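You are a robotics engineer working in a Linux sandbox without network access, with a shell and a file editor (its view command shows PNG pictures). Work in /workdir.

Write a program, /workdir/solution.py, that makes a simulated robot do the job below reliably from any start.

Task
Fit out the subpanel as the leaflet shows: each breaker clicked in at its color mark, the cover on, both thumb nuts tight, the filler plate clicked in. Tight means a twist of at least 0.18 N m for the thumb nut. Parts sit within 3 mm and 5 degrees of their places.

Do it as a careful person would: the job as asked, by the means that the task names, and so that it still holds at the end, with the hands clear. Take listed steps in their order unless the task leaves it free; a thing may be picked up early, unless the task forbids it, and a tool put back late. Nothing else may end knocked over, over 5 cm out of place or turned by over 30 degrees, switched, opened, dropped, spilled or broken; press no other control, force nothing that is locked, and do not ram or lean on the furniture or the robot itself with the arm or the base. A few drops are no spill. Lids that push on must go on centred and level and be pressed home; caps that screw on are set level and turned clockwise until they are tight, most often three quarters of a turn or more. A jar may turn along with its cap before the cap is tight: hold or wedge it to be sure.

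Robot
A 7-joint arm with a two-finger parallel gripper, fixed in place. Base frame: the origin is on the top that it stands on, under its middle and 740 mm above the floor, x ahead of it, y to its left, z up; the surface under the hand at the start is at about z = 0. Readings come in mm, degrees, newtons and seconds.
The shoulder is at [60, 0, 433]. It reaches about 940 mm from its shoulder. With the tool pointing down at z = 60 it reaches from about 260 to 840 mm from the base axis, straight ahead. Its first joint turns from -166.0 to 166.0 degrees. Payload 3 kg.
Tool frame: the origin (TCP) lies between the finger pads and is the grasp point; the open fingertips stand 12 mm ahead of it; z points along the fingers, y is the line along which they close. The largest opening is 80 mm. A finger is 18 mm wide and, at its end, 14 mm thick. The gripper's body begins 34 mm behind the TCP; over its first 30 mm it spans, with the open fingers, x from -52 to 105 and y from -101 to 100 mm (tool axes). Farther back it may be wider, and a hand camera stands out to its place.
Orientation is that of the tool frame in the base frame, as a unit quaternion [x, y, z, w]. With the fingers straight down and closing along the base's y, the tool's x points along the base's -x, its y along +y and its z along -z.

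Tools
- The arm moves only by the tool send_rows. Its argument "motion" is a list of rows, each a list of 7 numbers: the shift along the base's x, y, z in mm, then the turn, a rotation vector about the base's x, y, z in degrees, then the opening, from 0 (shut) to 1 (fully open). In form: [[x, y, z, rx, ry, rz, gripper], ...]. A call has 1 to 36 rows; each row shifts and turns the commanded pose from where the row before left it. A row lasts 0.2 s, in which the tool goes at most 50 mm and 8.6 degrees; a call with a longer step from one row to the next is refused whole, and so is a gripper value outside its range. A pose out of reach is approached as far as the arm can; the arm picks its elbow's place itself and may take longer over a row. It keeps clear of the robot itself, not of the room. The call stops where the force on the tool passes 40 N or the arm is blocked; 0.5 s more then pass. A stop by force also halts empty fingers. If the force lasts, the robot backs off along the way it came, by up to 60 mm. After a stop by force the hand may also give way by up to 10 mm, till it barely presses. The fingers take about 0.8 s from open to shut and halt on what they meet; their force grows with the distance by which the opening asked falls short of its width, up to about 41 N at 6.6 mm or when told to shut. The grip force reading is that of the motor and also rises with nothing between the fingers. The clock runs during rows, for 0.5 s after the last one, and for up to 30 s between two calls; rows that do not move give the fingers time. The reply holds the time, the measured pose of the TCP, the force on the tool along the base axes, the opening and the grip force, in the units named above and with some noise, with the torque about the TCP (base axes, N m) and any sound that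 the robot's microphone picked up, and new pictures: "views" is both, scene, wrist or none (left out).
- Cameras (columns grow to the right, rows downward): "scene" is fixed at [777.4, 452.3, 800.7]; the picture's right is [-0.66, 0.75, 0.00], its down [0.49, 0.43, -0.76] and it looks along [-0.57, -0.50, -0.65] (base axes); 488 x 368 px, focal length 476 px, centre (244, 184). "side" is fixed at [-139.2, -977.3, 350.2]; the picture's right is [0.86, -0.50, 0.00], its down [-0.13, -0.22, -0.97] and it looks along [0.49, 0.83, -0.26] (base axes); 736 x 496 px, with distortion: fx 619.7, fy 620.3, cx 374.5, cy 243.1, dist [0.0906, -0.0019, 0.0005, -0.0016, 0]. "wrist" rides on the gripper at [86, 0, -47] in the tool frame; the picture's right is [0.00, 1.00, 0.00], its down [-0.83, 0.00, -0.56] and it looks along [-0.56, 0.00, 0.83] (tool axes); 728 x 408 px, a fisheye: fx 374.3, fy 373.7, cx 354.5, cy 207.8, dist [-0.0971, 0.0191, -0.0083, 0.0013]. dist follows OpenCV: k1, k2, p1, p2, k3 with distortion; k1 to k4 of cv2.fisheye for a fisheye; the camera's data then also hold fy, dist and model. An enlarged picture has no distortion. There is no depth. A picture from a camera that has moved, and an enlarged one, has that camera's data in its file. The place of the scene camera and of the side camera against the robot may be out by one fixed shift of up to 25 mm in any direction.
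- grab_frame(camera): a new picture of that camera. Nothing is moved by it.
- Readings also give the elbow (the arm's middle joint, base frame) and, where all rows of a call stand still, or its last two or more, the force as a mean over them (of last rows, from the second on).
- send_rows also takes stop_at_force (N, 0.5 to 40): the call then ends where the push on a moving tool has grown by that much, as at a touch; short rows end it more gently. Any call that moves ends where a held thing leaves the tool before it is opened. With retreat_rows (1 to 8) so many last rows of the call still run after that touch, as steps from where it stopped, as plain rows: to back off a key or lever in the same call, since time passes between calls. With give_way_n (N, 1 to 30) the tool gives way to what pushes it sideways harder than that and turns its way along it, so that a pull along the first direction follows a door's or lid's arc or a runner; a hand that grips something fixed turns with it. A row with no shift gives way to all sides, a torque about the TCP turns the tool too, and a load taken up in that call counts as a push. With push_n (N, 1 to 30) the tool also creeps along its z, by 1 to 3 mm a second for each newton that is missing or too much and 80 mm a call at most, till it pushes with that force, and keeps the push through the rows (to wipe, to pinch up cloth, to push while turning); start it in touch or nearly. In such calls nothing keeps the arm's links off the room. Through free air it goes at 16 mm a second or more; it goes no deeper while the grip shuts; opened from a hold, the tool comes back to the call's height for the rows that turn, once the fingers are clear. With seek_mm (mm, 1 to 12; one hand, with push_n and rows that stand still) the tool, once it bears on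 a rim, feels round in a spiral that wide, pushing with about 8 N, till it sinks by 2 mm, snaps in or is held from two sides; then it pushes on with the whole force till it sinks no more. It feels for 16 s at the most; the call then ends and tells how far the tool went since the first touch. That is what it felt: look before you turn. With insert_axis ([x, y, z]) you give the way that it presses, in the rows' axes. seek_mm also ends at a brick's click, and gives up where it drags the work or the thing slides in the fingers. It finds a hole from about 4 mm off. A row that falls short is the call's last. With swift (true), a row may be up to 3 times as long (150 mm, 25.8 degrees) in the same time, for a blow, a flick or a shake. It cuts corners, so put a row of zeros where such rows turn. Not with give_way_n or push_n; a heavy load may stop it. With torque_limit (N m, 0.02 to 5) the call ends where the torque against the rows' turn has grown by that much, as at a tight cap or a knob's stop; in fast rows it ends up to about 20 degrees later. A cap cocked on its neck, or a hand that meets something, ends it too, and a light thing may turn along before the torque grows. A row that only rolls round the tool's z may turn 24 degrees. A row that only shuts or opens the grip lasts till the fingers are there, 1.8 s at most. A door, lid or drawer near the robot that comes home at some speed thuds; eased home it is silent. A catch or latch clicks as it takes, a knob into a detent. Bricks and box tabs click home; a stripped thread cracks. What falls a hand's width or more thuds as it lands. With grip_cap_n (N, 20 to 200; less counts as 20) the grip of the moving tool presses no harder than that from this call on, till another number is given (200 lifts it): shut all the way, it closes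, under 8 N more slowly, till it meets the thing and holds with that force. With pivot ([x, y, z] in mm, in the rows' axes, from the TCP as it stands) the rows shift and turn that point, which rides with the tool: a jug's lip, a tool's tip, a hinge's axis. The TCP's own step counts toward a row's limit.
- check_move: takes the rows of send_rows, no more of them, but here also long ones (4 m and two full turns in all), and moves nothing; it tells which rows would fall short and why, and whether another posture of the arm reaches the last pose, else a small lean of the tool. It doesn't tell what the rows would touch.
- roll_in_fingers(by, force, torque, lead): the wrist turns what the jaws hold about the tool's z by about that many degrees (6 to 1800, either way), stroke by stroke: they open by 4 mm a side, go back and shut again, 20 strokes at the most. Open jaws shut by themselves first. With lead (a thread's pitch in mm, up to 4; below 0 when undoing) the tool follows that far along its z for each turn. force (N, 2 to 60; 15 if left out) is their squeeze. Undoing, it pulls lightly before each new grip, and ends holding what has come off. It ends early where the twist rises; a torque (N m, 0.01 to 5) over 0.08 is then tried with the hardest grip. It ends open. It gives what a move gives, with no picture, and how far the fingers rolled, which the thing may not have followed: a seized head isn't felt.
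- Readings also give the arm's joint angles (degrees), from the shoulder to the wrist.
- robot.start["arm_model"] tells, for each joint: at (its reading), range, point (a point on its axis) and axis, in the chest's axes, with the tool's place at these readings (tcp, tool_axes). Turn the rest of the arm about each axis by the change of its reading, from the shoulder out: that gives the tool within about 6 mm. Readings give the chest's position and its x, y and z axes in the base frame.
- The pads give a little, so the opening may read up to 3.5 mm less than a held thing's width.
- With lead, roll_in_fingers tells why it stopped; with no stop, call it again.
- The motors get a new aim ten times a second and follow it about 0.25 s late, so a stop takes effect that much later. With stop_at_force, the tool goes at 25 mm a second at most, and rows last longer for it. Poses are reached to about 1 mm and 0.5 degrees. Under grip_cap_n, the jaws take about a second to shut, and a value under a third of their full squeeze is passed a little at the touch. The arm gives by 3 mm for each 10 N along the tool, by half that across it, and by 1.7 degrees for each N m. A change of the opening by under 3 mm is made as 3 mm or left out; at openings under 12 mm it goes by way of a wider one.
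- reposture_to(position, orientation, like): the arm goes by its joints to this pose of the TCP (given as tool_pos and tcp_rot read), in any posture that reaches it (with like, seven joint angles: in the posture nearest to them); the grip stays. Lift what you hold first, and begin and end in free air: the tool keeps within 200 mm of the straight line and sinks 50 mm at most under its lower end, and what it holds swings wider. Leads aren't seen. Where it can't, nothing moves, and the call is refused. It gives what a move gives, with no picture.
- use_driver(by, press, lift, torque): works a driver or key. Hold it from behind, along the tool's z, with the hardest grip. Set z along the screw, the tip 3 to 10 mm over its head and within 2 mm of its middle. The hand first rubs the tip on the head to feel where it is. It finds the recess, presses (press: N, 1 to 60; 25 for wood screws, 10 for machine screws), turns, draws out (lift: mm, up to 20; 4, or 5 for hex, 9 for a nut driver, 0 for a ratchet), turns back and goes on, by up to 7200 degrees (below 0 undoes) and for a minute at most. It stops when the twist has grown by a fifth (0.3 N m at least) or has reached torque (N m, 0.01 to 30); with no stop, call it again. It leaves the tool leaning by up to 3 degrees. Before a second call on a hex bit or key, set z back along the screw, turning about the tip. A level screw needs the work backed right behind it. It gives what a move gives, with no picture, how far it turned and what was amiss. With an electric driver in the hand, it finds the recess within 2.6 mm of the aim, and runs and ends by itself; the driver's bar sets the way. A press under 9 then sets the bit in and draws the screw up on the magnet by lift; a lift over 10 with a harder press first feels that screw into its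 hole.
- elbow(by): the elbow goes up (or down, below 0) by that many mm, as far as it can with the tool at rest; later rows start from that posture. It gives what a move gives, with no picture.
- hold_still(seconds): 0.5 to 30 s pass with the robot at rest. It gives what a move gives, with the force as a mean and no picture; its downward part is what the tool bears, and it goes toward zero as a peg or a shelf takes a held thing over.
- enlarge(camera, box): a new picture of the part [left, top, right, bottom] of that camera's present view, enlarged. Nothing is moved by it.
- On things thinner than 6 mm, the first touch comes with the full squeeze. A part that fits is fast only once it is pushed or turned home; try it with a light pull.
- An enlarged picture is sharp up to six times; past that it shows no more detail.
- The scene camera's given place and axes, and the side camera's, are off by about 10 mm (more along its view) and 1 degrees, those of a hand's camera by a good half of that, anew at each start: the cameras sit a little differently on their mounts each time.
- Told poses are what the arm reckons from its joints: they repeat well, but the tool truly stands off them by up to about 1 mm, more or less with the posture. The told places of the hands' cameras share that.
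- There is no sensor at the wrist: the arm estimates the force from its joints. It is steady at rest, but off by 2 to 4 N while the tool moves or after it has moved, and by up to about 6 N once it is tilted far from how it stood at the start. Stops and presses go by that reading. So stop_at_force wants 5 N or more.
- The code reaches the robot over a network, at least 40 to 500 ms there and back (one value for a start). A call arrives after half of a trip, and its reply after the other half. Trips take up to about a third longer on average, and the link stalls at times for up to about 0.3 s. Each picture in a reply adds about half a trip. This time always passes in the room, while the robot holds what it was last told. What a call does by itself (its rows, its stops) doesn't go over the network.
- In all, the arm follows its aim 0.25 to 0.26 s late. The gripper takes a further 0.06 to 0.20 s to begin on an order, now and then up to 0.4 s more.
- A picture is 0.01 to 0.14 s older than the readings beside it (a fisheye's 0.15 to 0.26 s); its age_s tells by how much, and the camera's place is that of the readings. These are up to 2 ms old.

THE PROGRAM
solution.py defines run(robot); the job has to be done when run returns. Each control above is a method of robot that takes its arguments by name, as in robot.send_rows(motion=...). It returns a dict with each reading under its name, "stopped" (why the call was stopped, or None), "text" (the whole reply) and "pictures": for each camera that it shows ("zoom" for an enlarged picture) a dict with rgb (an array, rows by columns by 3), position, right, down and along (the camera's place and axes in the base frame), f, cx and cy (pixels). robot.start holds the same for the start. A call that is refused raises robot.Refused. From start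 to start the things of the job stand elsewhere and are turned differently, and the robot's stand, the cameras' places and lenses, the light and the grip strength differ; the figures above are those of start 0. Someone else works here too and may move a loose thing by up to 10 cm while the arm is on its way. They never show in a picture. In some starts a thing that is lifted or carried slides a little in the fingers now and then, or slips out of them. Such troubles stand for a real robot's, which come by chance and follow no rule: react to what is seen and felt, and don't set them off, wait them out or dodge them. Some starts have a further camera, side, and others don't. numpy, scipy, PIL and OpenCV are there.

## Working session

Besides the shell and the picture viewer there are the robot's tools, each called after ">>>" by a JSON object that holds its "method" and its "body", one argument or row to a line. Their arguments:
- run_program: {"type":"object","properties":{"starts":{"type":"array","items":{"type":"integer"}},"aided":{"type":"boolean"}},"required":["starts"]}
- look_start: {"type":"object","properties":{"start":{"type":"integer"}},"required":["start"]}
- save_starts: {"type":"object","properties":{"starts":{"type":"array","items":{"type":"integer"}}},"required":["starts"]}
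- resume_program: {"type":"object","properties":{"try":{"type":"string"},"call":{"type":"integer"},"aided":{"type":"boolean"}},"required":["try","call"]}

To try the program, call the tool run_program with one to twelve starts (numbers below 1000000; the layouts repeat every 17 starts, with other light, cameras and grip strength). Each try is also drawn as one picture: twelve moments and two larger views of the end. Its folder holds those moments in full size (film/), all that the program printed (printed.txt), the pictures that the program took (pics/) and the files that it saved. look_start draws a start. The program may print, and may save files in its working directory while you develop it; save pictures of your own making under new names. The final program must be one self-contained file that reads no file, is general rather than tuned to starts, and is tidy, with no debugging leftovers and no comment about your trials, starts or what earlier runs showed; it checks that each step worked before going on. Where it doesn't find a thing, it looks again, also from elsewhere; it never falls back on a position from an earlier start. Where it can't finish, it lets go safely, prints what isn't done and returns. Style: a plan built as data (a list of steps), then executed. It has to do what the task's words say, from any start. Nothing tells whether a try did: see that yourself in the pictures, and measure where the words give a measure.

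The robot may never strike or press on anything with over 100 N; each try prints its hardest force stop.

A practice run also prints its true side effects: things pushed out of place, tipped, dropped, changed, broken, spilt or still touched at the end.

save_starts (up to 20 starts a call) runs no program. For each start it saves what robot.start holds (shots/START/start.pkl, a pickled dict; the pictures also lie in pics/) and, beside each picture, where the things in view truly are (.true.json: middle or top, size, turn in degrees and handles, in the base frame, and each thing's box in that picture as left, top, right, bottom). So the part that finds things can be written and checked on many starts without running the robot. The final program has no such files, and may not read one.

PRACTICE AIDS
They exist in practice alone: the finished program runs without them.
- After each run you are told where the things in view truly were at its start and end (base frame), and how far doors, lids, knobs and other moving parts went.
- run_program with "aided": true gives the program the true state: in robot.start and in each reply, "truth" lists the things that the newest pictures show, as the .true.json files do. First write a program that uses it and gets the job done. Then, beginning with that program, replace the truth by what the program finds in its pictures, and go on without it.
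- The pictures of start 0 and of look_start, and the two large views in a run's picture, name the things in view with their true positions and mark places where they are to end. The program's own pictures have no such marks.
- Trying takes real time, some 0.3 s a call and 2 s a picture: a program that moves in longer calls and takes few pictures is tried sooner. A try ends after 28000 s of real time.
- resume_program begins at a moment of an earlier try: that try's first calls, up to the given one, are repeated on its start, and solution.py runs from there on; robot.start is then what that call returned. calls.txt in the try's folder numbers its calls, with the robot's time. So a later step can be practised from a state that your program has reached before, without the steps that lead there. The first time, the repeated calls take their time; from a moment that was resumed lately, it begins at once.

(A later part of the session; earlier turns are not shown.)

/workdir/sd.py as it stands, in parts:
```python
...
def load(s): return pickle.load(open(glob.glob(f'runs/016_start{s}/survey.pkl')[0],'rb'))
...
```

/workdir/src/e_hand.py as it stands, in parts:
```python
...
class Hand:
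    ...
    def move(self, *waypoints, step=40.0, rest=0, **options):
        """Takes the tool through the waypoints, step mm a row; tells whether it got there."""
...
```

```bash
cd /workdir && cat src/b_arm.py
```

```text
# --------------------------------------------------------------------------
# The arm: kinematics and clearance
# --------------------------------------------------------------------------

SHOULDER = np.array([60.0, 0.0, 433.0])
UPPER_ARM = np.array([82.5, 0.0, 316.0])
FOREARM = np.array([-82.5, 0.0, 384.0])
WRIST = np.array([-88.0, 0.0, 207.0])
# The elbow is kept short of straight, and the wrist from folding back on the forearm.
JOINT_RANGE = np.array([[-164, 164], [-99, 99], [-164, 164], [33, 173.5],
                        [-164, 164], [-33, 125], [-209, 119]], float)
TOOL_DOWN = pose(turn=np.diag([-1.0, 1.0, -1.0]))
FINGERTIP = 12.0
FULL_GAP = 80.0

# Balls round the links: (frame, x, y, z, radius), the frames as in link_frames.
LINK_BALLS = np.array([
    (0, 0, 60, 0, 64), (0, 0, -60, 0, 64),
    (1, 0, 0, 110, 64), (1, 0, 0, 190, 64), (1, 35, 0, 265, 64),
    (2, 0, 52, 0, 60), (2, 0, -52, 0, 60), (2, -55, 0, 65, 60),
    (2, -82.5, 0, 130, 60), (2, -82.5, 0, 175, 56),
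    (3, 0, 55, -165, 42), (3, 0, 80, -115, 36), (3, 0, 85, -62, 40),
    (3, 0, 75, 0, 53), (3, 0, 15, 0, 53),
    (4, -45, 0, 0, 56), (4, -88, 0, -38, 52), (4, -88, 0, 15, 52), (4, -88, 0, 70, 50)])
UPPER_BALLS, LOWER_BALLS = slice(0, 4), slice(9, None)
TRUNK_BALLS = np.array([(60, 0, z, 67) for z in (125, 170, 215, 260, 305, 350, 395)]
                       + [(-20, 0, 130, 80)], float)


def about_z(angle):
    c, s, o = np.cos(angle), np.sin(angle), np.zeros_like(angle)
    return np.stack([c, -s, o, s, c, o, o, o, o + 1], -1).reshape(*np.shape(angle), 3, 3)


def about_y(angle):
    c, s, o = np.cos(angle), np.sin(angle), np.zeros_like(angle)
    return np.stack([c, o, s, o, o + 1, o, -s, o, c], -1).reshape(*np.shape(angle), 3, 3)


def link_frames(joints):
    """Frames of the turret, upper arm, forearm, both wrist links and the tool."""
    a = np.radians(np.asarray(joints, float))
    z, y = about_z(a), about_y(a)
    out = np.zeros((*a.shape[:-1], 6, 4, 4))
    R, p = out[..., :3, :3], out[..., :3, 3]
    out[..., 3, 3] = 1
    R[..., 0, :, :] = z[..., 0, :, :]
    R[..., 1, :, :] = z[..., 0, :, :] @ y[..., 1, :, :] @ z[..., 2, :, :]
    for k, spin in ((2, y), (3, z), (4, y), (5, z)):
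        R[..., k, :, :] = R[..., k - 1, :, :] @ spin[..., k + 1, :, :]
    p[..., 0, :] = p[..., 1, :] = SHOULDER
    p[..., 2, :] = SHOULDER + R[..., 1, :, :] @ UPPER_ARM
    p[..., 3, :] = p[..., 4, :] = p[..., 2, :] + R[..., 2, :, :] @ FOREARM
    p[..., 5, :] = p[..., 4, :] + R[..., 4, :, :] @ WRIST
    return out


def tool_at(joints):
    return link_frames(joints)[..., 5, :, :]


def joint_slack(joints):
    return np.minimum(joints - JOINT_RANGE[:, 0], JOINT_RANGE[:, 1] - joints).min(-1)


def postures(T, step=5.0):
    """The postures that put the tool at T, in closed form for a sweep of the last joint."""
    roll = np.arange(JOINT_RANGE[6, 0] + 1, JOINT_RANGE[6, 1], step)
    wrist = T[:3, :3] @ about_z(-np.radians(roll))
    span = T[:3, 3] - wrist @ WRIST - SHOULDER
    upper, lower = np.linalg.norm(UPPER_ARM), np.linalg.norm(FOREARM)
    cosine = ((span ** 2).sum(1) - upper ** 2 - lower ** 2) / (2 * upper * lower)
    a4 = (np.arccos(np.clip(cosine, -1, 1)) + math.atan2(UPPER_ARM[0], UPPER_ARM[2])
          - math.atan2(FOREARM[0], FOREARM[2]))
    in_forearm = UPPER_ARM @ about_y(a4) + FOREARM
    in_wrist = np.einsum("nji,nj->ni", wrist, span)
    ratio = in_forearm[:, 2] / np.hypot(in_wrist[:, 0], in_wrist[:, 2])
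    solvable = (np.abs(cosine) < 1) & (np.abs(ratio) < 1)
    found = []
    for bend in (1, -1):
        a6 = bend * np.arccos(np.clip(ratio, -1, 1)) - np.arctan2(in_wrist[:, 0], in_wrist[:, 2])
        between_links = np.einsum("nij,nj->ni", about_y(a6), in_wrist)
        a5 = np.arctan2(0, in_forearm[:, 0]) - np.arctan2(between_links[:, 1], between_links[:, 0])
        arm = wrist @ about_y(-a6) @ about_z(-a5) @ about_y(-a4)
        for lean in (1, -1):
            a1 = np.arctan2(lean * arm[:, 1, 2], lean * arm[:, 0, 2])
            a2 = lean * np.arccos(np.clip(arm[:, 2, 2], -1, 1))
            a3 = np.arctan2(lean * arm[:, 2, 1], -lean * arm[:, 2, 0])
            angles = (np.degrees(np.stack([a1, a2, a3, a4, a5, a6], 1)) + 180) % 360 - 180
            found.append(np.c_[angles, roll][solvable])
    found = np.concatenate(found)
    return found[joint_slack(found) > 0]


def jacobian(frames):
    """Metres and radians of the tool per radian of each joint."""
    link, axis = [0, 0, 1, 2, 3, 4, 5], [2, 1, 2, 1, 2, 1, 2]
    axes = np.stack([frames[..., k, :3, a] for k, a in zip(link, axis)], -2)
    origins = frames[..., :3, 3]
    lever = origins[..., 5:, :] - origins[..., link, :]
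    return np.swapaxes(np.concatenate([np.cross(axes, lever) / 1000, axes], -1), -1, -2)


def fill_in(waypoints, length=20.0, angle=6.0):
    """Tool poses in short steps along the straight lines between the waypoints."""
    poses = [waypoints[0]]
    for A, B in zip(waypoints, waypoints[1:]):
        distance, swing = apart(A, B)
        count = int(max(distance / length, swing / angle)) + 1
        poses += [between(A, B, k / count) for k in range(1, count + 1)]
    return np.array(poses)


def follow(starts, poses):
    """For each start from which the arm can take the tool through the poses, the postures passed.

    The arm takes the least joint motion that does each step, and does without a joint that is at its end."""
    joints = np.array(starts, float).reshape(-1, 7)
    passed, alive = np.zeros((len(joints), len(poses), 7)), np.arange(len(joints))
    for k, aim in enumerate(poses):
        before, free = joints, np.ones(joints.shape, bool)
        for attempt in range(4):
            frames = link_frames(joints)
            spin = aim[:3, :3] @ np.swapaxes(frames[:, 5, :3, :3], 1, 2)
            error = np.c_[(aim[:3, 3] - frames[:, 5, :3, 3]) / 1000,
                          (spin - np.swapaxes(spin, 1, 2))[:, [2, 0, 1], [1, 2, 0]] / 2]
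            close = np.abs(error).max(1) < 0.003
            if attempt and close.all():
                break
            J = jacobian(frames) * free[:, None]
            Jt = np.swapaxes(J, 1, 2)
            wanted = joints + np.degrees(Jt @ np.linalg.solve(J @ Jt + 1e-6 * np.eye(6), error[..., None]))[..., 0]
            joints = np.clip(wanted, *JOINT_RANGE.T)
            free &= joints == wanted
        good = close & (np.abs(joints - before).max(1) < 25)
        joints, alive = joints[good], alive[good]
        if not len(alive):
            break
        passed[alive, k] = joints
    return passed[alive]


def control(joints):
    """How far a posture is from a singular one."""
    return np.linalg.svd(jacobian(link_frames(joints)), compute_uv=False)[..., -1]


def awkwardness(joints):
    """A posture's cost: joints near their stops, a low elbow, a twisted arm, poor control."""
    slack = np.minimum(joints - JOINT_RANGE[:, 0], JOINT_RANGE[:, 1] - joints)
    elbow = link_frames(joints)[..., 2, 2, 3]
    return ((np.maximum(0, 16 - slack) ** 2).sum(-1) / 8 + (760 - elbow) / 12
            + np.abs(joints[..., 2]) / 8 + np.abs(joints[..., 4]) / 25
            + np.maximum(0, 0.1 - control(joints)) * 300)


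class Solids:
    """A set of oriented boxes."""

    def __init__(self, *placed):
        """Each argument is a pose and a list of boxes in its frame."""
        pairs = [(T, b) for T, boxes in placed for b in boxes]
        self.frames = np.array([T @ pose(b.mean(0)) for T, b in pairs]).reshape(-1, 4, 4)
        self.halves = np.array([(b[1] - b[0]) / 2 for _, b in pairs]).reshape(-1, 3)

    def __add__(self, other):
        out = Solids()
        out.frames = np.concatenate([self.frames, other.frames])
        out.halves = np.concatenate([self.halves, other.halves])
        return out

    def moved(self, T):
        out = Solids()
        out.frames, out.halves = T @ self.frames, self.halves
        return out

    def point_gap(self, points):
        """Distance from each point to the nearest box."""
        local = np.einsum("mji,...mj->...mi", self.frames[:, :3, :3],
                          points[..., None, :] - self.frames[:, :3, 3])
        outside = np.maximum(np.abs(local) - self.halves, 0)
        return np.linalg.norm(outside, axis=-1).min(-1, initial=1e3)

    def lowest(self, poses):
        """Height of the lowest corner with the set at each pose."""
        placed = poses[:, None] @ self.frames
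        drop = (np.abs(placed[..., 2, :3]) * self.halves).sum(-1)
        return (placed[..., 2, 3] - drop).min(1, initial=1e3)

    def gap(self, poses, other):
        """A lower bound of the distance to another set with this one at each pose."""
        placed = poses[:, None] @ self.frames
        far = np.einsum("mji,nkmj->nkmi", other.frames[:, :3, :3],
                        placed[:, :, None, :3, 3] - other.frames[:, :3, 3])
        gaps = (np.linalg.norm(np.maximum(np.abs(far) - other.halves, 0), axis=-1)
                - np.linalg.norm(self.halves, axis=1)[:, None])
        n, k, m = np.nonzero(gaps < 45)
        if len(n):
            mine = np.swapaxes(placed[n, k, :3, :3], 1, 2)
            theirs = np.swapaxes(other.frames[m, :3, :3], 1, 2)
            crossed = np.cross(mine[:, :, None], theirs[:, None] + 1e-6).reshape(-1, 9, 3)
            axes = np.concatenate([mine, theirs, unit(crossed)], 1)
            offset = placed[n, k, :3, 3] - other.frames[m, :3, 3]
            reach = (np.abs(axes @ np.swapaxes(mine, 1, 2)) @ self.halves[k, :, None]
                     + np.abs(axes @ np.swapaxes(theirs, 1, 2)) @ other.halves[m, :, None])
            separation = (np.abs(axes @ offset[:, :, None]) - reach).max((1, 2))
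            gaps[n, k, m] = np.where(separation > 0, np.maximum(separation, gaps[n, k, m]), separation)
        return gaps.min((1, 2), initial=1e3)


def finger_boxes(gap):
    half = gap / 2
    one = [box(-9, 9, half, half + 14, -6, FINGERTIP), box(-10, 10, half + 5, half + 20, -16, -6),
           box(-11, 11, half + 5, half + 27, -34, -16)]
    return one + [np.sort(b * [1, -1, 1], axis=0) for b in one]


PALM_BOXES = [box(-22, 22, -101, 101, -62, -34), box(-32, 32, -103, 103, -100, -62),
              box(-53, -20, -18, 18, -83, -40)]
PALM = Solids((np.eye(4), PALM_BOXES + [box(25, 85, -6, 6, -100, -62), box(-42, 42, -97, 0, -152, -105)]),
              (shift(95, 0, -60) @ turn("y", -34), [box(-15, 15, -17, 17, -15, 15)]))
STAND_BOXES = [box(-210, 152, -132, 220, 68, 101), box(-115, 115, -115, 115, 0, 68), box(-210, -130, 135, 215, 100, 1500)]
STAND = Solids((np.eye(4), STAND_BOXES))
TRUNK_BOX = box(-100, 130, -70, 70, 100, 400)


def fingers(gap):
    return Solids((np.eye(4), finger_boxes(gap)))


def arm_clearance(joints, hand, room):
    """For each posture, how far the links keep from the table, the room and the arm itself.

    hand is what rides on the tool; it is checked against the arm alone."""
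    frames = link_frames(joints)
    on = frames[:, LINK_BALLS[:, 0].astype(int)]
    centres = np.einsum("nkij,kj->nki", on[..., :3, :3], LINK_BALLS[:, 1:4]) + on[..., :3, 3]
    radii = LINK_BALLS[:, 4]
    outside = (np.minimum(room.point_gap(centres), centres[..., 2]) - radii).min(1)
    trunk = np.broadcast_to(TRUNK_BALLS[:, :3], (len(joints), len(TRUNK_BALLS), 3))
    body = np.concatenate([trunk, centres[:, UPPER_BALLS]], 1)
    body_radii = np.r_[TRUNK_BALLS[:, 3], radii[UPPER_BALLS]]
    links = (np.linalg.norm(centres[:, LOWER_BALLS, None] - body[:, None], axis=-1)
             - radii[LOWER_BALLS, None] - body_radii).min((1, 2))
    tool = frames[:, 5]
    in_tool = np.einsum("nji,nkj->nki", tool[:, :3, :3], body - tool[:, None, :3, 3])
    return np.minimum(np.minimum(outside, links), (hand.point_gap(in_tool) - body_radii).min(1))


def hand_clearance(poses, hand, room):
    return np.minimum(hand.gap(poses, room), hand.lowest(poses))


def find_route(start, goal, hand, room):
    """Postures between which the arm can swing by its joints, clear of the room, or None."""
    ends = np.array([start, goal], float)
    tools = tool_at(ends)
    hand_room = min(25.0, hand_clearance(tools, hand, room).min() - 2)
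    arm_room = min(25.0, arm_clearance(ends, hand, room).min() - 3)
    slopes = tools[:, 2, :3]
    leeway = 40 + math.degrees(math.acos(np.clip(slopes[0] @ slopes[1], -1, 1))) / 2
    chance = np.random.default_rng(0)

    def tests(spare):
        return (lambda q: joint_slack(q) > min(9 * spare, joint_slack(ends).min()) - 0.01,
                lambda q: tool_at(q)[:, 2, :3] @ unit(slopes.sum(0)) > math.cos(math.radians(leeway)),
                lambda q: hand_clearance(tool_at(q), hand, room) > hand_room + 15 * spare,
                lambda q: arm_clearance(q, hand, room) > arm_room + 10 * spare)

    def free(a, b):
        path = np.linspace(a, b, int(np.abs(a - b).max() / 2.5) + 3)[1:-1]
        return all(test(path).all() for test in tests(0))

    def scatter(count, spread):
        q = ends[0] + np.clip(chance.uniform(-0.3, 1.3, (count * 25, 1)), 0, 1) * (ends[1] - ends[0])
        untwist = q[:, 2] * np.clip(chance.uniform(-0.5, 1.6, len(q)), 0, 1.3)
        q += np.outer(untwist, [1, 0, -1, 0, 0, 0, 0])
        q += chance.normal(0, spread, q.shape) * [8, 10, 5, 10, 12, 14, 8]
        for test in tests(1):
            q = q[test(q)][:count * 12]
        return list(q[:count])

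    nodes, verdicts = list(ends), {}
    for count, spread in ((0, 0), (1, 0), (40, 1), (60, 1.5), (80, 3)):
        if count == 1:
            nodes += [path[-1] for q, T in zip(ends, tools) for dz in (50, 130)
                      for path in follow(q, fill_in([T, shift(z=dz) @ T]))]
        elif count:
            nodes += scatter(count, spread)
        points = np.array(nodes)
        costs = np.linalg.norm((points[:, None] - points) * [1.5, 2, 1, 2, 1, 1.5, 0.7], axis=-1) + 50
        for (i, j), good in verdicts.items():
            costs[i, j] = costs[j, i] = costs[i, j] if good else np.inf
        for _ in range(500):
            length, before = dijkstra(costs, indices=0, return_predecessors=True)
            if not np.isfinite(length[1]):
                break
            route = [1]
            while route[0]:
                route.insert(0, before[route[0]])
            for i, j in list(zip(route, route[1:]))[::-1]:
                if (i, j) not in verdicts:
                    verdicts[i, j] = verdicts[j, i] = free(nodes[i], nodes[j])
                if not verdicts[i, j]:
                    costs[i, j] = costs[j, i] = np.inf
                    break
            else:
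                return [nodes[i] for i in route[1:]]
    return None
```

```bash
cd /workdir && sed -n 41,100p runs/019_start1003/moves.txt | cut -c1-260
```

```text
   #41 69.9 send_rows 1 [0. 0. 0. 0. 0. 0.] {} -> [346.3, -462.8, 532.4] F[0.1, 0.6, 0.7] gap 56.2 []
   #42 72.6 reposture_to 0  {} -> [436.9, -482.6, 306.8] F[0.5, 0.1, -0.2] gap 56.2 []
   #43 75.5 reposture_to 0  {} -> [138.5, -272.2, 135.0] F[1.0, -0.4, 0.0] gap 56.2 []
   #44 76.2 send_rows 1 [0. 0. 0. 0. 0. 0.] {} -> [138.7, -272.5, 134.8] F[0.5, -0.7, 0.1] gap 56.2 []
   #45 enlarge pic20
   #46 76.2 check_move 13 [142.1 311.8 -32.   -0.1   0.  -15.2] {} -> None FNone gap None ['every row is in reach']
   #47 77.5 send_rows 1 [-1.4 -1.3 -0.  -0.1 -0.2  0.2] {} -> [136.7, -273.7, 134.9] F[1.3, 0.7, 0.0] gap 56.2 []
   #48 79.9 send_rows 3 [  0.1  -0.  -44.8   0.    0.    0. ] {'stop_at_force': 8} -> [136.9, -274.2, 89.5] F[0.2, -0.3, 1.8] gap 56.2 []
   #49 80.8 send_rows 2 [0. 0. 0. 0. 0. 0.] {} -> [137.1, -274.2, 90.5] F[0.0, -0.4, 1.5] gap 56.2 []
   #50 83.0 send_rows 2 [  0.    0.1 -28.3  -0.1  -0.3   0. ] {'stop_at_force': 8} -> [136.9, -274.2, 62.4] F[0.1, 0.6, 2.1] gap 56.2 ['stopped in row 2: the force on the tool passed its limit at 40 N (the readings are from after the stop); the commanded pose 
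   #51 84.0 send_rows 2 [0. 0. 0. 0. 0. 0.] {} -> [136.9, -274.2, 62.4] F[0.1, 0.6, 2.1] gap 56.2 []
   #52 85.3 send_rows 4 [-0.4  0.5 72.6  0.   0.   0. ] {} -> [136.6, -273.8, 135.3] F[0.5, 1.2, -1.0] gap 56.2 []
   #53 86.5 reposture_to 0  {} -> [136.4, -273.8, 135.1] F[0.7, -0.6, 0.3] gap 56.2 []
   #54 87.3 send_rows 1 [0. 0. 0. 0. 0. 0.] {} -> [136.5, -273.8, 135.0] F[0.8, -0.4, 0.2] gap 56.2 []
   #55 enlarge pic21
   #56 87.3 check_move 13 [143.5 313.1 -32.    0.    0.2 -15.4] {} -> None FNone gap None ['every row is in reach']
   #57 88.6 send_rows 1 [-0.2  0.1  0.  -0.1 -0.   0.2] {} -> [136.5, -273.7, 135.0] F[-0.1, -0.3, 0.6] gap 56.2 []
   #58 90.9 send_rows 3 [  0.1  -0.1 -44.6   0.    0.    0. ] {'stop_at_force': 8} -> [136.7, -274.1, 90.5] F[-0.7, -0.1, 0.3] gap 56.2 []
   #59 91.9 send_rows 2 [0. 0. 0. 0. 0. 0.] {} -> [136.6, -274.1, 90.7] F[-0.7, 0.0, 0.3] gap 56.2 []
   #60 93.9 send_rows 2 [  0.4   0.1 -28.3  -0.1  -0.1  -0.1] {'stop_at_force': 8} -> [136.6, -273.9, 62.4] F[0.0, 0.0, 1.0] gap 56.2 ["stopped in row 2: the force on the tool changed by as much as was asked; the commanded pose now lies on the row's line, as f
   #61 94.9 send_rows 2 [0. 0. 0. 0. 0. 0.] {} -> [136.6, -274.0, 62.3] F[-0.1, -0.2, 1.2] gap 56.2 []
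   #62 96.2 send_rows 4 [-0.4  0.5 72.7  0.   0.   0. ] {} -> [136.1, -273.7, 135.4] F[0.4, 0.3, -1.6] gap 56.2 []
   #63 97.4 reposture_to 0  {} -> [136.6, -274.0, 135.0] F[-0.3, 0.0, -1.3] gap 56.2 []
   #64 98.1 send_rows 1 [0. 0. 0. 0. 0. 0.] {} -> [136.6, -273.8, 134.9] F[-0.2, 0.0, -1.3] gap 56.2 []
   #65 enlarge pic22
   #66 98.1 check_move 13 [143.7 313.  -32.    0.1   0.2 -15.6] {} -> None FNone gap None ['every row is in reach']
   #67 99.5 send_rows 1 [ 0.2  0.3 -0.  -0.1 -0.1 -0. ] {} -> [136.6, -273.8, 134.9] F[-0.1, 0.0, -1.3] gap 56.2 []
   #68 101.8 send_rows 3 [  0.1  -0.1 -44.7   0.    0.    0. ] {'stop_at_force': 8} -> [136.8, -273.4, 90.5] F[0.1, 0.6, 0.9] gap 56.2 []
   #69 102.8 send_rows 2 [0. 0. 0. 0. 0. 0.] {} -> [136.7, -273.5, 90.7] F[0.1, 0.5, 0.8] gap 56.2 []
   #70 104.4 send_rows 2 [  0.5  -0.3 -28.4   0.2   0.1  -0.1] {'stop_at_force': 8} -> [137.4, -273.9, 62.4] F[0.1, 0.6, 1.3] gap 56.2 []
   #71 106.1 send_rows 1 [0. 0. 0. 0. 0. 0.] {} -> [137.4, -273.9, 62.3] F[0.4, 0.0, 1.1] gap 41.4 []
   #72 107.1 send_rows 1 [ 0.  0. 12.  0.  0.  0.] {'stop_at_force': 8} -> [137.5, -273.8, 73.7] F[0.5, 0.3, -2.2] gap 41.4 []
   #73 112.1 send_rows 22 [143.3 312.9  93.1   0.2   0.3 -15.6] {} -> [280.1, 38.7, 167.2] F[1.0, -1.7, -0.2] gap 41.4 []
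   #74 enlarge pic23
   #75 113.4 send_rows 1 [-0.   0.  15.5  0.   0.   0. ] {'stop_at_force': 8} -> [280.1, 38.8, 183.0] F[0.3, 0.4, -2.8] gap 41.4 []
   #76 114.4 send_rows 2 [0. 0. 0. 0. 0. 0.] {} -> [280.0, 38.9, 182.8] F[0.3, 0.4, -2.8] gap 41.4 []
   #77 115.1 send_rows 1 [ 0.5  0.2  0.2 -0.4 -0.1  0.1] {'stop_at_force': 8} -> [281.3, 38.8, 183.0] F[-0.3, 0.4, -0.5] gap 41.4 []
   #78 118.6 send_rows 4 [  0.   0. -74.   0.   0.   0.] {'stop_at_force': 10} -> [280.6, 38.5, 110.4] F[-0.9, -0.9, 4.9] gap 41.4 []
   #79 119.8 send_rows 6 [  0.   0. -10.   0.   0.   0.] {'stop_at_force': 10} -> [280.5, 38.5, 110.4] F[1.1, -0.5, -1.6] gap 41.4 ["stopped in row 3: the force on the tool changed by as much as was asked; the commanded pose now lies on the row's line, as far 
   #80 122.4 send_rows 10 [ 0.   0.6 72.6  0.1  0.4 -0. ] {} -> [280.8, 39.4, 183.1] F[0.4, -0.4, -2.1] gap 41.4 []
   #81 enlarge pic24
   #82 123.3 send_rows 1 [0. 0. 0. 0. 0. 0.] {'stop_at_force': 8} -> [280.8, 39.4, 183.1] F[0.5, -0.4, -2.1] gap 41.4 []
   #83 124.2 send_rows 2 [0. 0. 0. 0. 0. 0.] {} -> [280.8, 39.4, 183.1] F[0.4, -0.3, -2.1] gap 41.4 []
   #84 125.0 send_rows 1 [-0.3 -0.3 -0.1  0.1 -0.2 -0. ] {'stop_at_force': 8} -> [280.8, 39.4, 183.1] F[0.3, -0.4, -2.1] gap 41.4 []
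   #85 128.9 send_rows 4 [  0.   0. -74.   0.   0.   0.] {'stop_at_force': 10} -> [280.6, 39.4, 109.5] F[-0.6, -1.0, 2.0] gap 41.4 ["stopped in row 4: the force on the tool changed by as much as was asked; the commanded pose now lies on the row's line, as far 
   #86 131.4 send_rows 10 [-0.1 -0.3 73.5  0.1 -0.3 -0. ] {} -> [280.2, 39.5, 182.7] F[0.3, 0.0, -0.9] gap 41.4 []
   #87 enlarge pic25
   #88 132.3 send_rows 1 [-0.3 -1.2  2.3 -1.   0.8  0. ] {'stop_at_force': 8} -> [280.7, 38.8, 185.1] F[0.0, 0.6, -2.5] gap 41.4 []
   #89 133.2 send_rows 2 [0. 0. 0. 0. 0. 0.] {} -> [280.8, 38.8, 185.2] F[-0.1, 0.6, -2.4] gap 41.4 []
   #90 134.0 send_rows 1 [-0.5 -0.8  0.2 -0.1  0.1  0. ] {'stop_at_force': 8} -> [280.0, 37.9, 186.1] F[0.7, 0.3, -2.0] gap 41.4 []
   #91 137.5 send_rows 4 [  0.   0. -74.   0.   0.   0.] {'stop_at_force': 10} -> [280.1, 37.8, 111.8] F[0.4, 2.4, 0.0] gap 41.4 []
   #92 138.7 send_rows 6 [  0.   0. -10.   0.   0.   0.] {'stop_at_force': 10} -> [280.2, 37.9, 109.4] F[0.6, 1.2, 0.4] gap 41.4 ["stopped in row 3: the force on the tool changed by as much as was asked; the commanded pose now lies on the row's line, as far al
   #93 140.3 send_rows 7 [  0.1   0.1 -18.   -0.1   0.1  -0. ] {'stop_at_force': 30} -> [279.9, 37.5, 108.0] F[3.0, -1.3, -8.2] gap 41.4 ['heard: snap', "stopped in row 5: the force on the tool changed by as much as was asked; the commanded pose now lies on th
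   #94 141.2 send_rows 2 [0. 0. 0. 0. 0. 0.] {} -> [280.0, 37.6, 107.9] F[-4.3, 3.1, 5.2] gap 41.4 []
   #95 142.6 send_rows 1 [0. 0. 0. 0. 0. 0.] {} -> [280.1, 37.6, 107.9] F[0.5, -0.1, -0.7] gap 55.5 []
   #96 143.5 send_rows 2 [0. 0. 0. 0. 0. 0.] {} -> [280.0, 37.6, 107.9] F[0.5, -0.2, -0.8] gap 55.5 []
   #97 144.9 send_rows 4 [ 1.1  1.5 70.   0.   0.   0. ] {} -> [280.2, 38.7, 178.2] F[-0.2, -0.1, -0.6] gap 55.5 []
```

```bash
cd /workdir && ls runs/019_start1013/pics | head -80 | tr '\n' ' '; cat mont.py; cat dev.py; cat runs/019_start1013/printed.txt | head; tail -3 runs/019_start1013/calls.txt | cut -c1-300
```

```text
000_scene.json 000_scene.png 000_side.json 000_side.png 000_wrist.json 000_wrist.png 006_wrist.json 006_wrist.png 009_wrist.json 009_wrist.png 014_wrist.json 014_wrist.png 017_wrist.json 017_wrist.png 022_wrist.json 022_wrist.png 024_wrist.json 024_wrist.png 027_wrist.json 027_wrist.png 029_wrist.json 029_wrist.png 036_wrist.json 036_wrist.png 040_wrist.json 040_wrist.png 041_zoom.json 041_zoom.png 042_zoom.json 042_zoom.png 043_zoom.json 043_zoom.png 044_zoom.json 044_zoom.png 046_zoom.json 046_zoom.png 047_zoom.json 047_zoom.png 048_zoom.json 048_zoom.png 050_zoom.json 050_zoom.png 051_zoom.json 051_zoom.png 052_zoom.json 052_zoom.png 058_zoom.json 058_zoom.png 069_zoom.json 069_zoom.png 076_zoom.json 076_zoom.png 084_zoom.json 084_zoom.png 091_zoom.json 091_zoom.png 098_zoom.json 098_zoom.png 105_zoom.json 105_zoom.png 112_zoom.json 112_zoom.png 125_zoom.json 125_zoom.png 136_zoom.json 136_zoom.png 144_zoom.json 144_zoom.png 150_zoom.json 150_zoom.png 157_zoom.json 157_zoom.png 164_zoom.json 164_zoom.png 171_zoom.json 171_zoom.png import sys, cv2, numpy as np
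def mont(files, out, cols=3, w=None):
    ims=[cv2.imread(f) if isinstance(f,str) else f for f in files]
    if w: ims=[cv2.resize(i,(w,int(i.shape[0]*w/i.shape[1])),interpolation=cv2.INTER_AREA if i.shape[1]>w else cv2.INTER_CUBIC) for i in ims]
    H=max(i.shape[0] for i in ims);W=max(i.shape[1] for i in ims)
    rows=(len(ims)+cols-1)//cols
    M=np.zeros((rows*H,cols*W,3),np.uint8)
    for k,i in enumerate(ims):
        M[(k//cols)*H:(k//cols)*H+i.shape[0],(k%cols)*W:(k%cols)*W+i.shape[1]]=i
    cv2.imwrite(out,M)
if __name__=='__main__':
    mont(sys.argv[4:],sys.argv[1],int(sys.argv[2]),int(sys.argv[3]) or None)
import sys,glob,pickle,time,json
for f in ('a_geom','b_arm','c_view','c_shapes','d_find','e_hand','f_plan','g_look','h_job'): exec(open(f'src/{f}.py').read())
from mont import mont
np.set_printoptions(suppress=True,precision=2,linewidth=170)
KIND={'fif':'blue breaker','twe':'red breaker','dou':'green breaker','gro':'yellow breaker','fil':'filler plate','thu':'thumb nut'}
def draw(view,items,w=None):
    im=(255*(view.rgb[:,:,::-1]/255.)**.75).astype(np.uint8).copy()
    for shape,T in items:
        P,_=edge_points(shape,2.); ok=~rays_blocked(apply(inv(T),view.eye),P,shape.boxes)
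        for u in view.project(apply(T,P[ok])): cv2.circle(im,(int(round(u[0]*8)),int(round(u[1]*8))),8,(0,255,0),-1,cv2.LINE_AA,3)
    return im if w is None else cv2.resize(im,(w,w*im.shape[0]//im.shape[1]),interpolation=cv2.INTER_AREA)
150 247.8 s send_rows
151 248.8 s send_rows
152 250.7 s send_rows
```

```bash
cd /workdir && python3 mont.py v/a.png 2 728 runs/019_start1013/pics/{022_wrist,024_wrist,027_wrist,029_wrist}.png; python3 mont.py v/b.png 3 500 runs/019_start1013/pics/{058,069,076}_zoom.png
```

```text
(no output)
```

View /workdir/v/a.png

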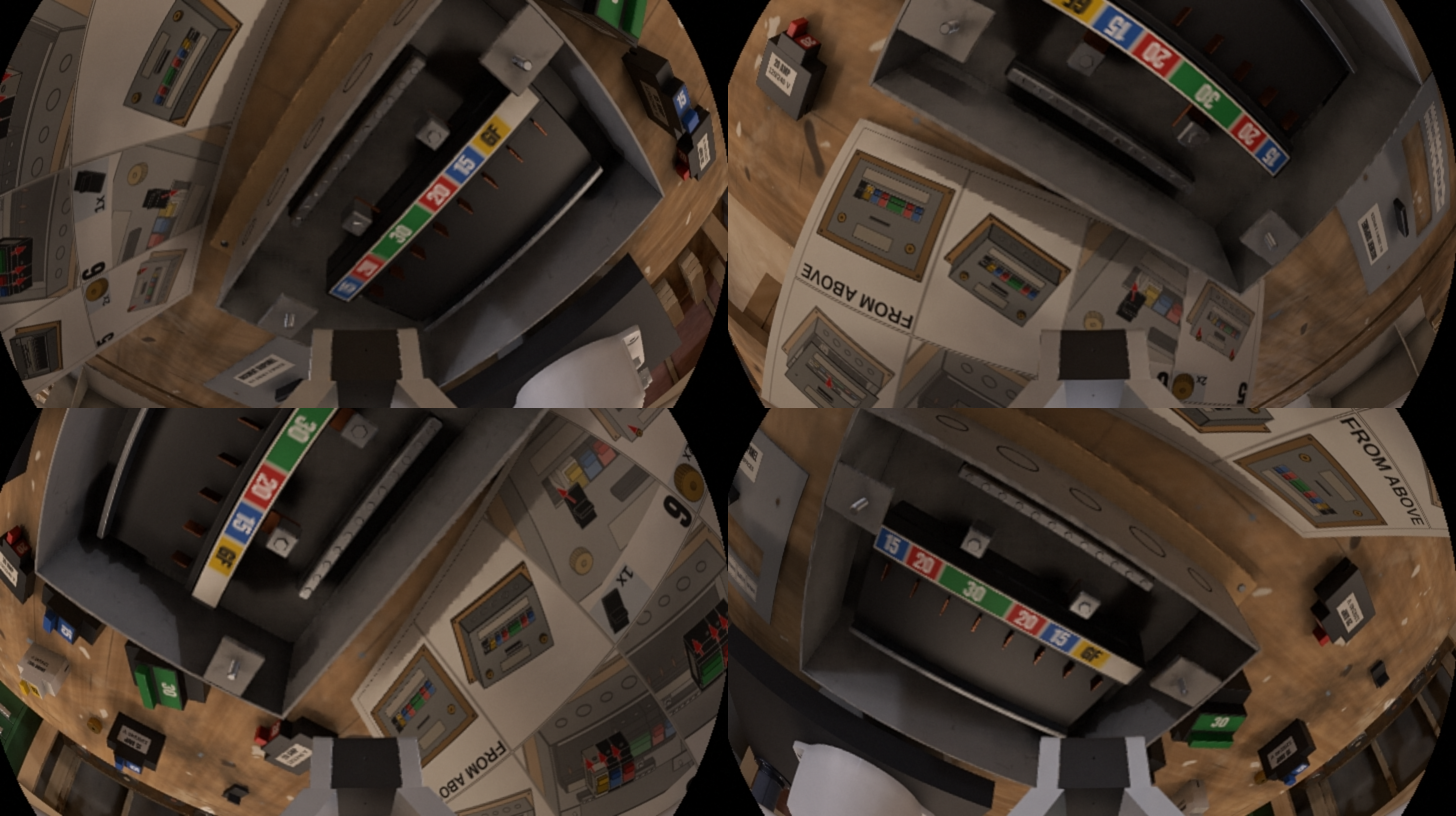

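View /workdir/v/b.png

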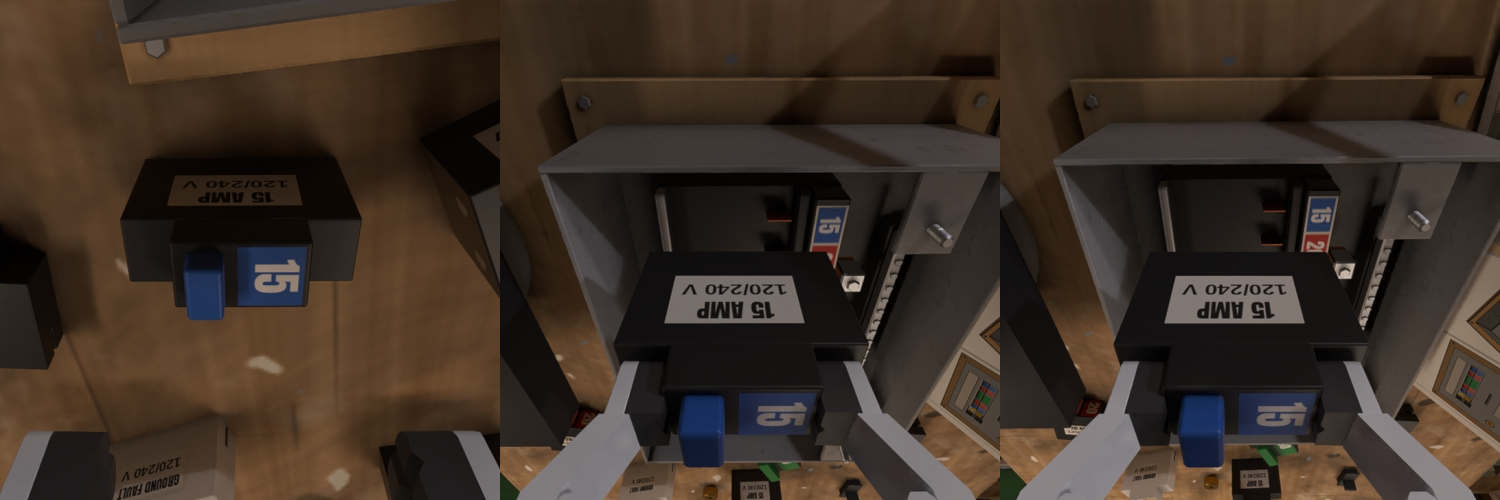

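```bash
cd /workdir && ls shots | tr '\n' ' '; ls shots/13 shots/13/pics; python3 -c "
import json
for t in json.load(open('shots/13/pics/000_scene.true.json')): print(t)
" | cut -c1-330
```

```text
0 1 10 1000 1001 1002 102 11 12 13 14 15 16 17 2 21 3 34 38 4 5 51 6 68 7 8 85 9 999999 shots/13:
pics
start.pkl

shots/13/pics:
000_scene.json
000_scene.png
000_scene.true.json
000_side.json
000_side.png
000_side.true.json
000_wrist.json
000_wrist.png
000_wrist.true.json
time_s
things
```

```bash
cd /workdir && for s in 1008 1017 1013; do echo $s; grep -B3 -A3 snap runs/019_start$s/moves.txt | cut -c1-170; done; grep -n "stop_at_force': 10" runs/019_start1013/moves.txt | cut -c1-140
```

```text
1008
   #157 283.2 send_rows 1 [ 0.2  0.4  0.1 -0.1 -0.1  0. ] {'stop_at_force': 8} -> [260.5, 279.5, 181.6] F[1.6, 1.7, -3.5] gap 41.6 []
   #158 286.9 send_rows 4 [  0.   0. -74.   0.   0.   0.] {'stop_at_force': 10} -> [260.6, 280.2, 107.7] F[0.4, 0.6, 1.4] gap 41.6 []
   #159 288.7 send_rows 6 [  0.   0. -10.   0.   0.   0.] {'stop_at_force': 10} -> [260.4, 279.9, 103.8] F[2.5, 0.2, 0.0] gap 41.6 ["stopped in row 5: the force on the to
   #160 290.6 send_rows 6 [  0.3  -0.  -16.1  -0.1  -0.1   0. ] {'stop_at_force': 30} -> [260.0, 280.0, 102.5] F[0.9, 0.5, 0.8] gap 41.6 ['heard: snap', "stopped in row 5
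   #161 291.8 send_rows 2 [0. 0. 0. 0. 0. 0.] {} -> [260.0, 280.0, 102.5] F[0.1, 0.7, 0.3] gap 41.6 []
   #162 293.1 send_rows 1 [0. 0. 0. 0. 0. 0.] {} -> [260.0, 280.0, 102.5] F[0.1, 0.8, 0.4] gap 55.7 []
   #163 294.3 send_rows 2 [0. 0. 0. 0. 0. 0.] {} -> [260.0, 280.0, 102.5] F[0.1, 0.9, 0.4] gap 55.7 []
1017
   #103 195.9 send_rows 1 [ 0.3 -1.   0.4 -0.2 -0.1  0.1] {'stop_at_force': 8} -> [260.4, -218.3, 184.2] F[1.7, -0.8, -1.3] gap 41.6 []
   #104 199.8 send_rows 4 [  0.   0. -74.   0.   0.   0.] {'stop_at_force': 10} -> [260.7, -218.6, 110.6] F[1.7, -3.2, -0.9] gap 41.6 []
   #105 201.7 send_rows 6 [  0.   0. -10.   0.   0.   0.] {'stop_at_force': 10} -> [261.2, -219.0, 104.9] F[2.4, -2.0, -2.6] gap 41.6 ["stopped in row 5: the force on the
   #106 203.6 send_rows 6 [ -0.6   0.8 -15.2   0.1   0.3   0.1] {'stop_at_force': 30} -> [262.5, -220.0, 103.3] F[3.4, -1.2, 0.2] gap 41.6 ['heard: snap', "stopped in row
   #107 204.8 send_rows 2 [0. 0. 0. 0. 0. 0.] {} -> [262.4, -219.9, 103.4] F[5.8, -3.6, -0.1] gap 41.6 []
   #108 206.7 send_rows 1 [0. 0. 0. 0. 0. 0.] {} -> [262.5, -220.0, 103.3] F[0.8, 0.9, -0.5] gap 55.6 []
   #109 208.0 send_rows 2 [0. 0. 0. 0. 0. 0.] {} -> [262.5, -220.0, 103.3] F[0.8, 0.8, -0.4] gap 55.6 []
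1013
   #145 238.6 send_rows 1 [-0.9 -0.4 -0.4  0.   0.1 -0.2] {'stop_at_force': 8} -> [281.1, 39.7, 183.1] F[1.6, -0.1, -1.4] gap 41.6 []
   #146 242.1 send_rows 4 [  0.   0. -74.   0.   0.   0.] {'stop_at_force': 10} -> [280.2, 40.1, 108.6] F[-0.9, 1.0, 0.9] gap 41.6 []
   #147 243.8 send_rows 6 [  0.   0. -10.   0.   0.   0.] {'stop_at_force': 10} -> [280.0, 40.1, 103.7] F[0.8, 0.5, -0.2] gap 41.6 ["stopped in row 5: the force on the to
   #148 245.3 send_rows 5 [  0.7   0.2 -14.9   0.3  -0.4   0.2] {'stop_at_force': 30} -> [279.3, 39.1, 102.3] F[-3.6, -4.1, 9.4] gap 41.6 ['heard: snap', "stopped in row 
   #149 246.3 send_rows 2 [0. 0. 0. 0. 0. 0.] {} -> [279.2, 39.2, 102.3] F[-7.1, -9.2, -1.1] gap 41.6 []
   #150 247.8 send_rows 1 [0. 0. 0. 0. 0. 0.] {} -> [279.4, 39.1, 102.3] F[1.3, 0.3, 1.5] gap 55.7 []
   #151 248.8 send_rows 2 [0. 0. 0. 0. 0. 0.] {} -> [279.3, 39.1, 102.3] F[1.3, 0.3, 1.1] gap 55.7 []
59:   #59 103.1 send_rows 4 [  0.   0. -74.   0.   0.   0.] {'stop_at_force': 10} -> [281.1, 39.8, 111.9] F[1.0, 1.3, 0.9] gap 41.6 ["stoppe
65:   #65 112.6 send_rows 4 [  0.   0. -74.   0.   0.   0.] {'stop_at_force': 10} -> [281.9, 40.1, 112.7] F[0.7, 0.5, 1.0] gap 41.6 ["stoppe
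71:   #71 122.2 send_rows 4 [  0.   0. -74.   0.   0.   0.] {'stop_at_force': 10} -> [280.6, 39.5, 111.0] F[-1.8, 1.6, 2.7] gap 41.6 ["stopp
77:   #77 131.7 send_rows 4 [  0.   0. -74.   0.   0.   0.] {'stop_at_force': 10} -> [281.8, 40.9, 112.5] F[1.6, -1.9, 3.0] gap 41.6 ["stopp
83:   #83 141.1 send_rows 4 [  0.   0. -74.   0.   0.   0.] {'stop_at_force': 10} -> [282.3, 39.8, 112.7] F[-0.1, 0.1, 0.6] gap 41.6 ["stopp
89:   #89 150.7 send_rows 4 [  0.   0. -74.   0.   0.   0.] {'stop_at_force': 10} -> [279.9, 40.3, 110.5] F[1.3, 0.5, 2.8] gap 41.6 ["stoppe
115:   #115 193.8 send_rows 4 [  0.   0. -74.   0.   0.   0.] {'stop_at_force': 10} -> [280.8, 40.2, 111.0] F[-1.1, 0.0, 6.3] gap 41.6 []
116:   #116 195.0 send_rows 6 [  0.   0. -10.   0.   0.   0.] {'stop_at_force': 10} -> [280.6, 40.1, 110.8] F[0.8, 1.1, 0.1] gap 41.6 ["stop
122:   #122 204.4 send_rows 4 [  0.   0. -74.   0.   0.   0.] {'stop_at_force': 10} -> [281.1, 40.9, 111.8] F[1.0, -1.4, 0.9] gap 41.6 ["sto
128:   #128 213.9 send_rows 4 [  0.   0. -74.   0.   0.   0.] {'stop_at_force': 10} -> [281.1, 39.0, 111.4] F[-0.8, 1.1, 2.1] gap 41.6 ["sto
134:   #134 223.6 send_rows 4 [  0.   0. -74.   0.   0.   0.] {'stop_at_force': 10} -> [281.5, 40.8, 112.7] F[0.9, 0.6, 0.0] gap 41.6 ["stop
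140:   #140 233.0 send_rows 4 [  0.   0. -74.   0.   0.   0.] {'stop_at_force': 10} -> [282.0, 39.9, 112.2] F[0.5, 0.8, 1.6] gap 41.6 ["stop
146:   #146 242.1 send_rows 4 [  0.   0. -74.   0.   0.   0.] {'stop_at_force': 10} -> [280.2, 40.1, 108.6] F[-0.9, 1.0, 0.9] gap 41.6 []
147:   #147 243.8 send_rows 6 [  0.   0. -10.   0.   0.   0.] {'stop_at_force': 10} -> [280.0, 40.1, 103.7] F[0.8, 0.5, -0.2] gap 41.6 ["sto
```

```bash
cd /workdir && python3 - <<'E'
s=open('wrap.py').read()
s=s.replace("""    try:
        if st:
            f.bench""","""    try:
        if opt.get('exp'):
            exec(open(opt['exp']).read(),dict(globals(),f=f,hand=f.hand,st=st,robot=_SPY)); return
        if st:
            f.bench""")
open('wrap.py','w').write(s)
E
cat mk.sh; ./mk.sh wrap.py
cat > ex.py <<'E'
hand.opening=0
hand.move(rest=3,push_n=12,seek_mm=4); print(hand.reply['text'])
hand.move(rest=3,push_n=30); print(hand.reply['text'])
hand.move(rest=3); print(hand.reply['text'])
E
echo '{"exp":"/workdir/ex.py"}' > opt.json; python3 -c "
import json
for t in json.load(open('shots/13/pics/000_scene.true.json'))['things']: print(t)
" | cut -c1-330
```

```text
#!/bin/bash
cat src/[a-h]_*.py $@ > solution.py
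{'name': 'subpanel cover', 'centre': [42.0, 307.0, 13.0], 'size': [270.0, 220.0, 25.0], 'yaw': 2.0, 'tilt': 0, 'foot_top_z': [0.0, 25.0], 'box': [110, 106, 175, 163]}
{'name': 'fifteen-amp breaker', 'centre': [468.0, 92.0, 12.0], 'size': [25.0, 76.0, 74.0], 'yaw': -149.0, 'tilt': 90, 'foot_top_z': [0.0, 25.0], 'box': [173, 208, 208, 238]}
{'name': 'twenty-amp breaker', 'centre': [585.0, 170.0, 12.0], 'size': [25.0, 76.0, 76.0], 'yaw': 117.0, 'tilt': 90, 'foot_top_z': [0.0, 25.0], 'box': [221, 211, 256, 241]}
{'name': 'double breaker', 'centre': [579.0, 432.0, 25.0], 'size': [50.0, 76.0, 74.0], 'yaw': 92.0, 'tilt': 90, 'foot_top_z': [0.0, 50.0], 'box': [278, 155, 308, 187]}
{'name': 'twenty-amp breaker', 'centre': [599.0, 278.0, 12.0], 'size': [25.0, 76.0, 76.0], 'yaw': 13.0, 'tilt': 90, 'foot_top_z': [0.0, 25.0], 'box': [251, 188, 284, 215]}
{'name': 'fifteen-amp breaker', 'centre': [767.0, 372.0, 37.0], 'size': [25.0, 76.0, 74.0], 'yaw': -25.0, 'tilt': 0, 'foot_top_z': [0.0, 74.0], 'box': [327, 191, 358, 221]}
{'name': 'ground fault breaker', 'centre': [711.0, 112.0, 12.0], 'size': [25.0, 76.0, 74.0], 'yaw': 97.0, 'tilt': 90, 'foot_top_z': [0.0, 25.0], 'box': [247, 243, 283, 278]}
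{'name': 'thumb nut', 'centre': [862.0, 87.0, 8.0], 'size': [26.0, 26.0, 16.0], 'yaw': 128.0, 'tilt': 0, 'foot_top_z': [0.0, 16.0], 'box': [311, 291, 323, 303]}
{'name': 'thumb nut', 'centre': [875.0, 198.0, 8.0], 'size': [26.0, 26.0, 16.0], 'yaw': -171.0, 'tilt': 0, 'foot_top_z': [0.0, 16.0], 'box': [341, 264, 352, 275]}
{'name': 'filler plate', 'centre': [804.0, 273.0, 13.0], 'size': [24.0, 52.0, 25.0], 'yaw': -32.0, 'tilt': 0, 'foot_top_z': [0.0, 25.0], 'box': [324, 232, 347, 246]}
{'name': 'subpanel leaflet', 'centre': [421.0, 612.0, 133.0], 'size': [420.0, 193.0, 265.0], 'yaw': 1.0, 'tilt': 0, 'foot_top_z': [0.0, 265.0], 'box': [217, 33, 362, 168]}
```

>>> {"method": "resume_program", "body": {
  "try": "019_start1013",
  "call": 59
}}

```text
start 1013: the program ran to its end; ended at 110 s after 3 calls; force stops 1, the hardest at 40 N; side effects: sp lights is still touched; picture: runs/020_start1013/film.png
truly, at the start (base frame, mm): subpanel cover middle [226.0, 315.0, 13.0], turned -99.0 degrees; fifteen-amp breaker middle [213.0, -256.0, 37.0], turned -97.0 degrees; twenty-amp breaker middle [83.0, -283.0, 12.0], turned 112.0 degrees; double breaker middle [328.0, -253.0, 37.0], turned -67.0 degrees; twenty-amp breaker middle [482.0, -312.0, 12.0], turned -154.0 degrees; fifteen-amp breaker middle [315.0, -449.0, 37.0], turned -86.0 degrees; ground fault breaker middle [150.0, -420.0, 37.0], turned -73.0 degrees; thumb nut middle [240.0, -508.0, 8.0], turned 126.0 degrees; thumb nut middle [291.0, -551.0, 8.0], turned 64.0 degrees; filler plate middle [481.0, -504.0, 13.0], turned -7.0 degrees
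truly, at the end (base frame, mm): subpanel cover middle [226.0, 315.0, 13.0], turned -99.0 degrees; fifteen-amp breaker middle [280.0, 39.0, 77.0], turned -91.0 degrees; twenty-amp breaker middle [83.0, -283.0, 12.0], turned 112.0 degrees; double breaker middle [328.0, -253.0, 37.0], turned -67.0 degrees; twenty-amp breaker middle [482.0, -312.0, 12.0], turned -154.0 degrees; fifteen-amp breaker middle [315.0, -449.0, 37.0], turned -86.0 degrees; ground fault breaker middle [150.0, -420.0, 37.0], turned -73.0 degrees; thumb nut middle [240.0, -508.0, 8.0], turned 126.0 degrees; thumb nut middle [291.0, -551.0, 8.0], turned 64.0 degrees; filler plate middle [481.0, -504.0, 13.0], turned -7.0 degrees; subpanel leaflet middle [561.0, 4.0, 133.0], turned -81.0 degrees
truly, parts that move: cordless heat gun trigger slides from 0 (shut) to 8 (open) mm: -0 at the start, -0 to -0 on the way, -0 at the end; auger drill chuck turns from 0 (shut) to 360 (open) degrees: 0 at the start, 0 to 0 on the way, 0 at the end
```

```bash
cd /workdir && cat runs/020_start1013/log.txt | grep -v -e '^joint' -e '^elbow' -e '^chest' | cut -c1-400
```

```text
      #1 send_rows ['the tool went since the first touch: [-1.7, -1.6, -9.4]', 'heard: snap', 'stopped in row 3: it sank and bears again, or is held from two sides; the commanded pose is now the measured one']
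clock: 106.8
tool_pos: [279.5, 38.6, 102.4]
tcp_rot: [0.711, 0.703, -0.001, -0.002]
force: [-0.8, 3.6, 12.4]
mean force: [-0.34, -0.24, 7.38]
moment: [0.13, -0.33, 0.12]
finger_gap: 41.6
grasp_force: 44.0
the tool went since the first touch: [-1.7, -1.6, -9.4]
heard: snap
stopped in row 3: it sank and bears again, or is held from two sides; the commanded pose is now the measured one
      #2 send_rows ['stopped in row 3: the force on the tool passed its limit at 40 N (the readings are from after the stop); the commanded pose is now the measured one']
clock: 108.1
tool_pos: [279.4, 38.6, 102.4]
tcp_rot: [0.71, 0.705, 0.0, 0.0]
force: [-0.1, -6.0, 9.0]
mean force: [-1.05, -1.31, 17.59]
moment: [-0.97, 0.11, 0.34]
finger_gap: 41.9
grasp_force: 43.5
stops so far: 1, the hardest at 40 N
stopped in row 3: the force on the tool passed its limit at 40 N (the readings are from after the stop); the commanded pose is now the measured one
      #3 send_rows ['heard: pop']
clock: 109.8
tool_pos: [279.6, 39.1, 102.3]
tcp_rot: [0.711, 0.703, 0.0, -0.003]
force: [0.3, 0.9, -0.8]
mean force: [0.07, 0.97, 0.04]
moment: [-0.32, -0.05, -0.01]
finger_gap: 41.6
grasp_force: 44.0
heard: pop
stops so far: 1, the hardest at 40 N
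```

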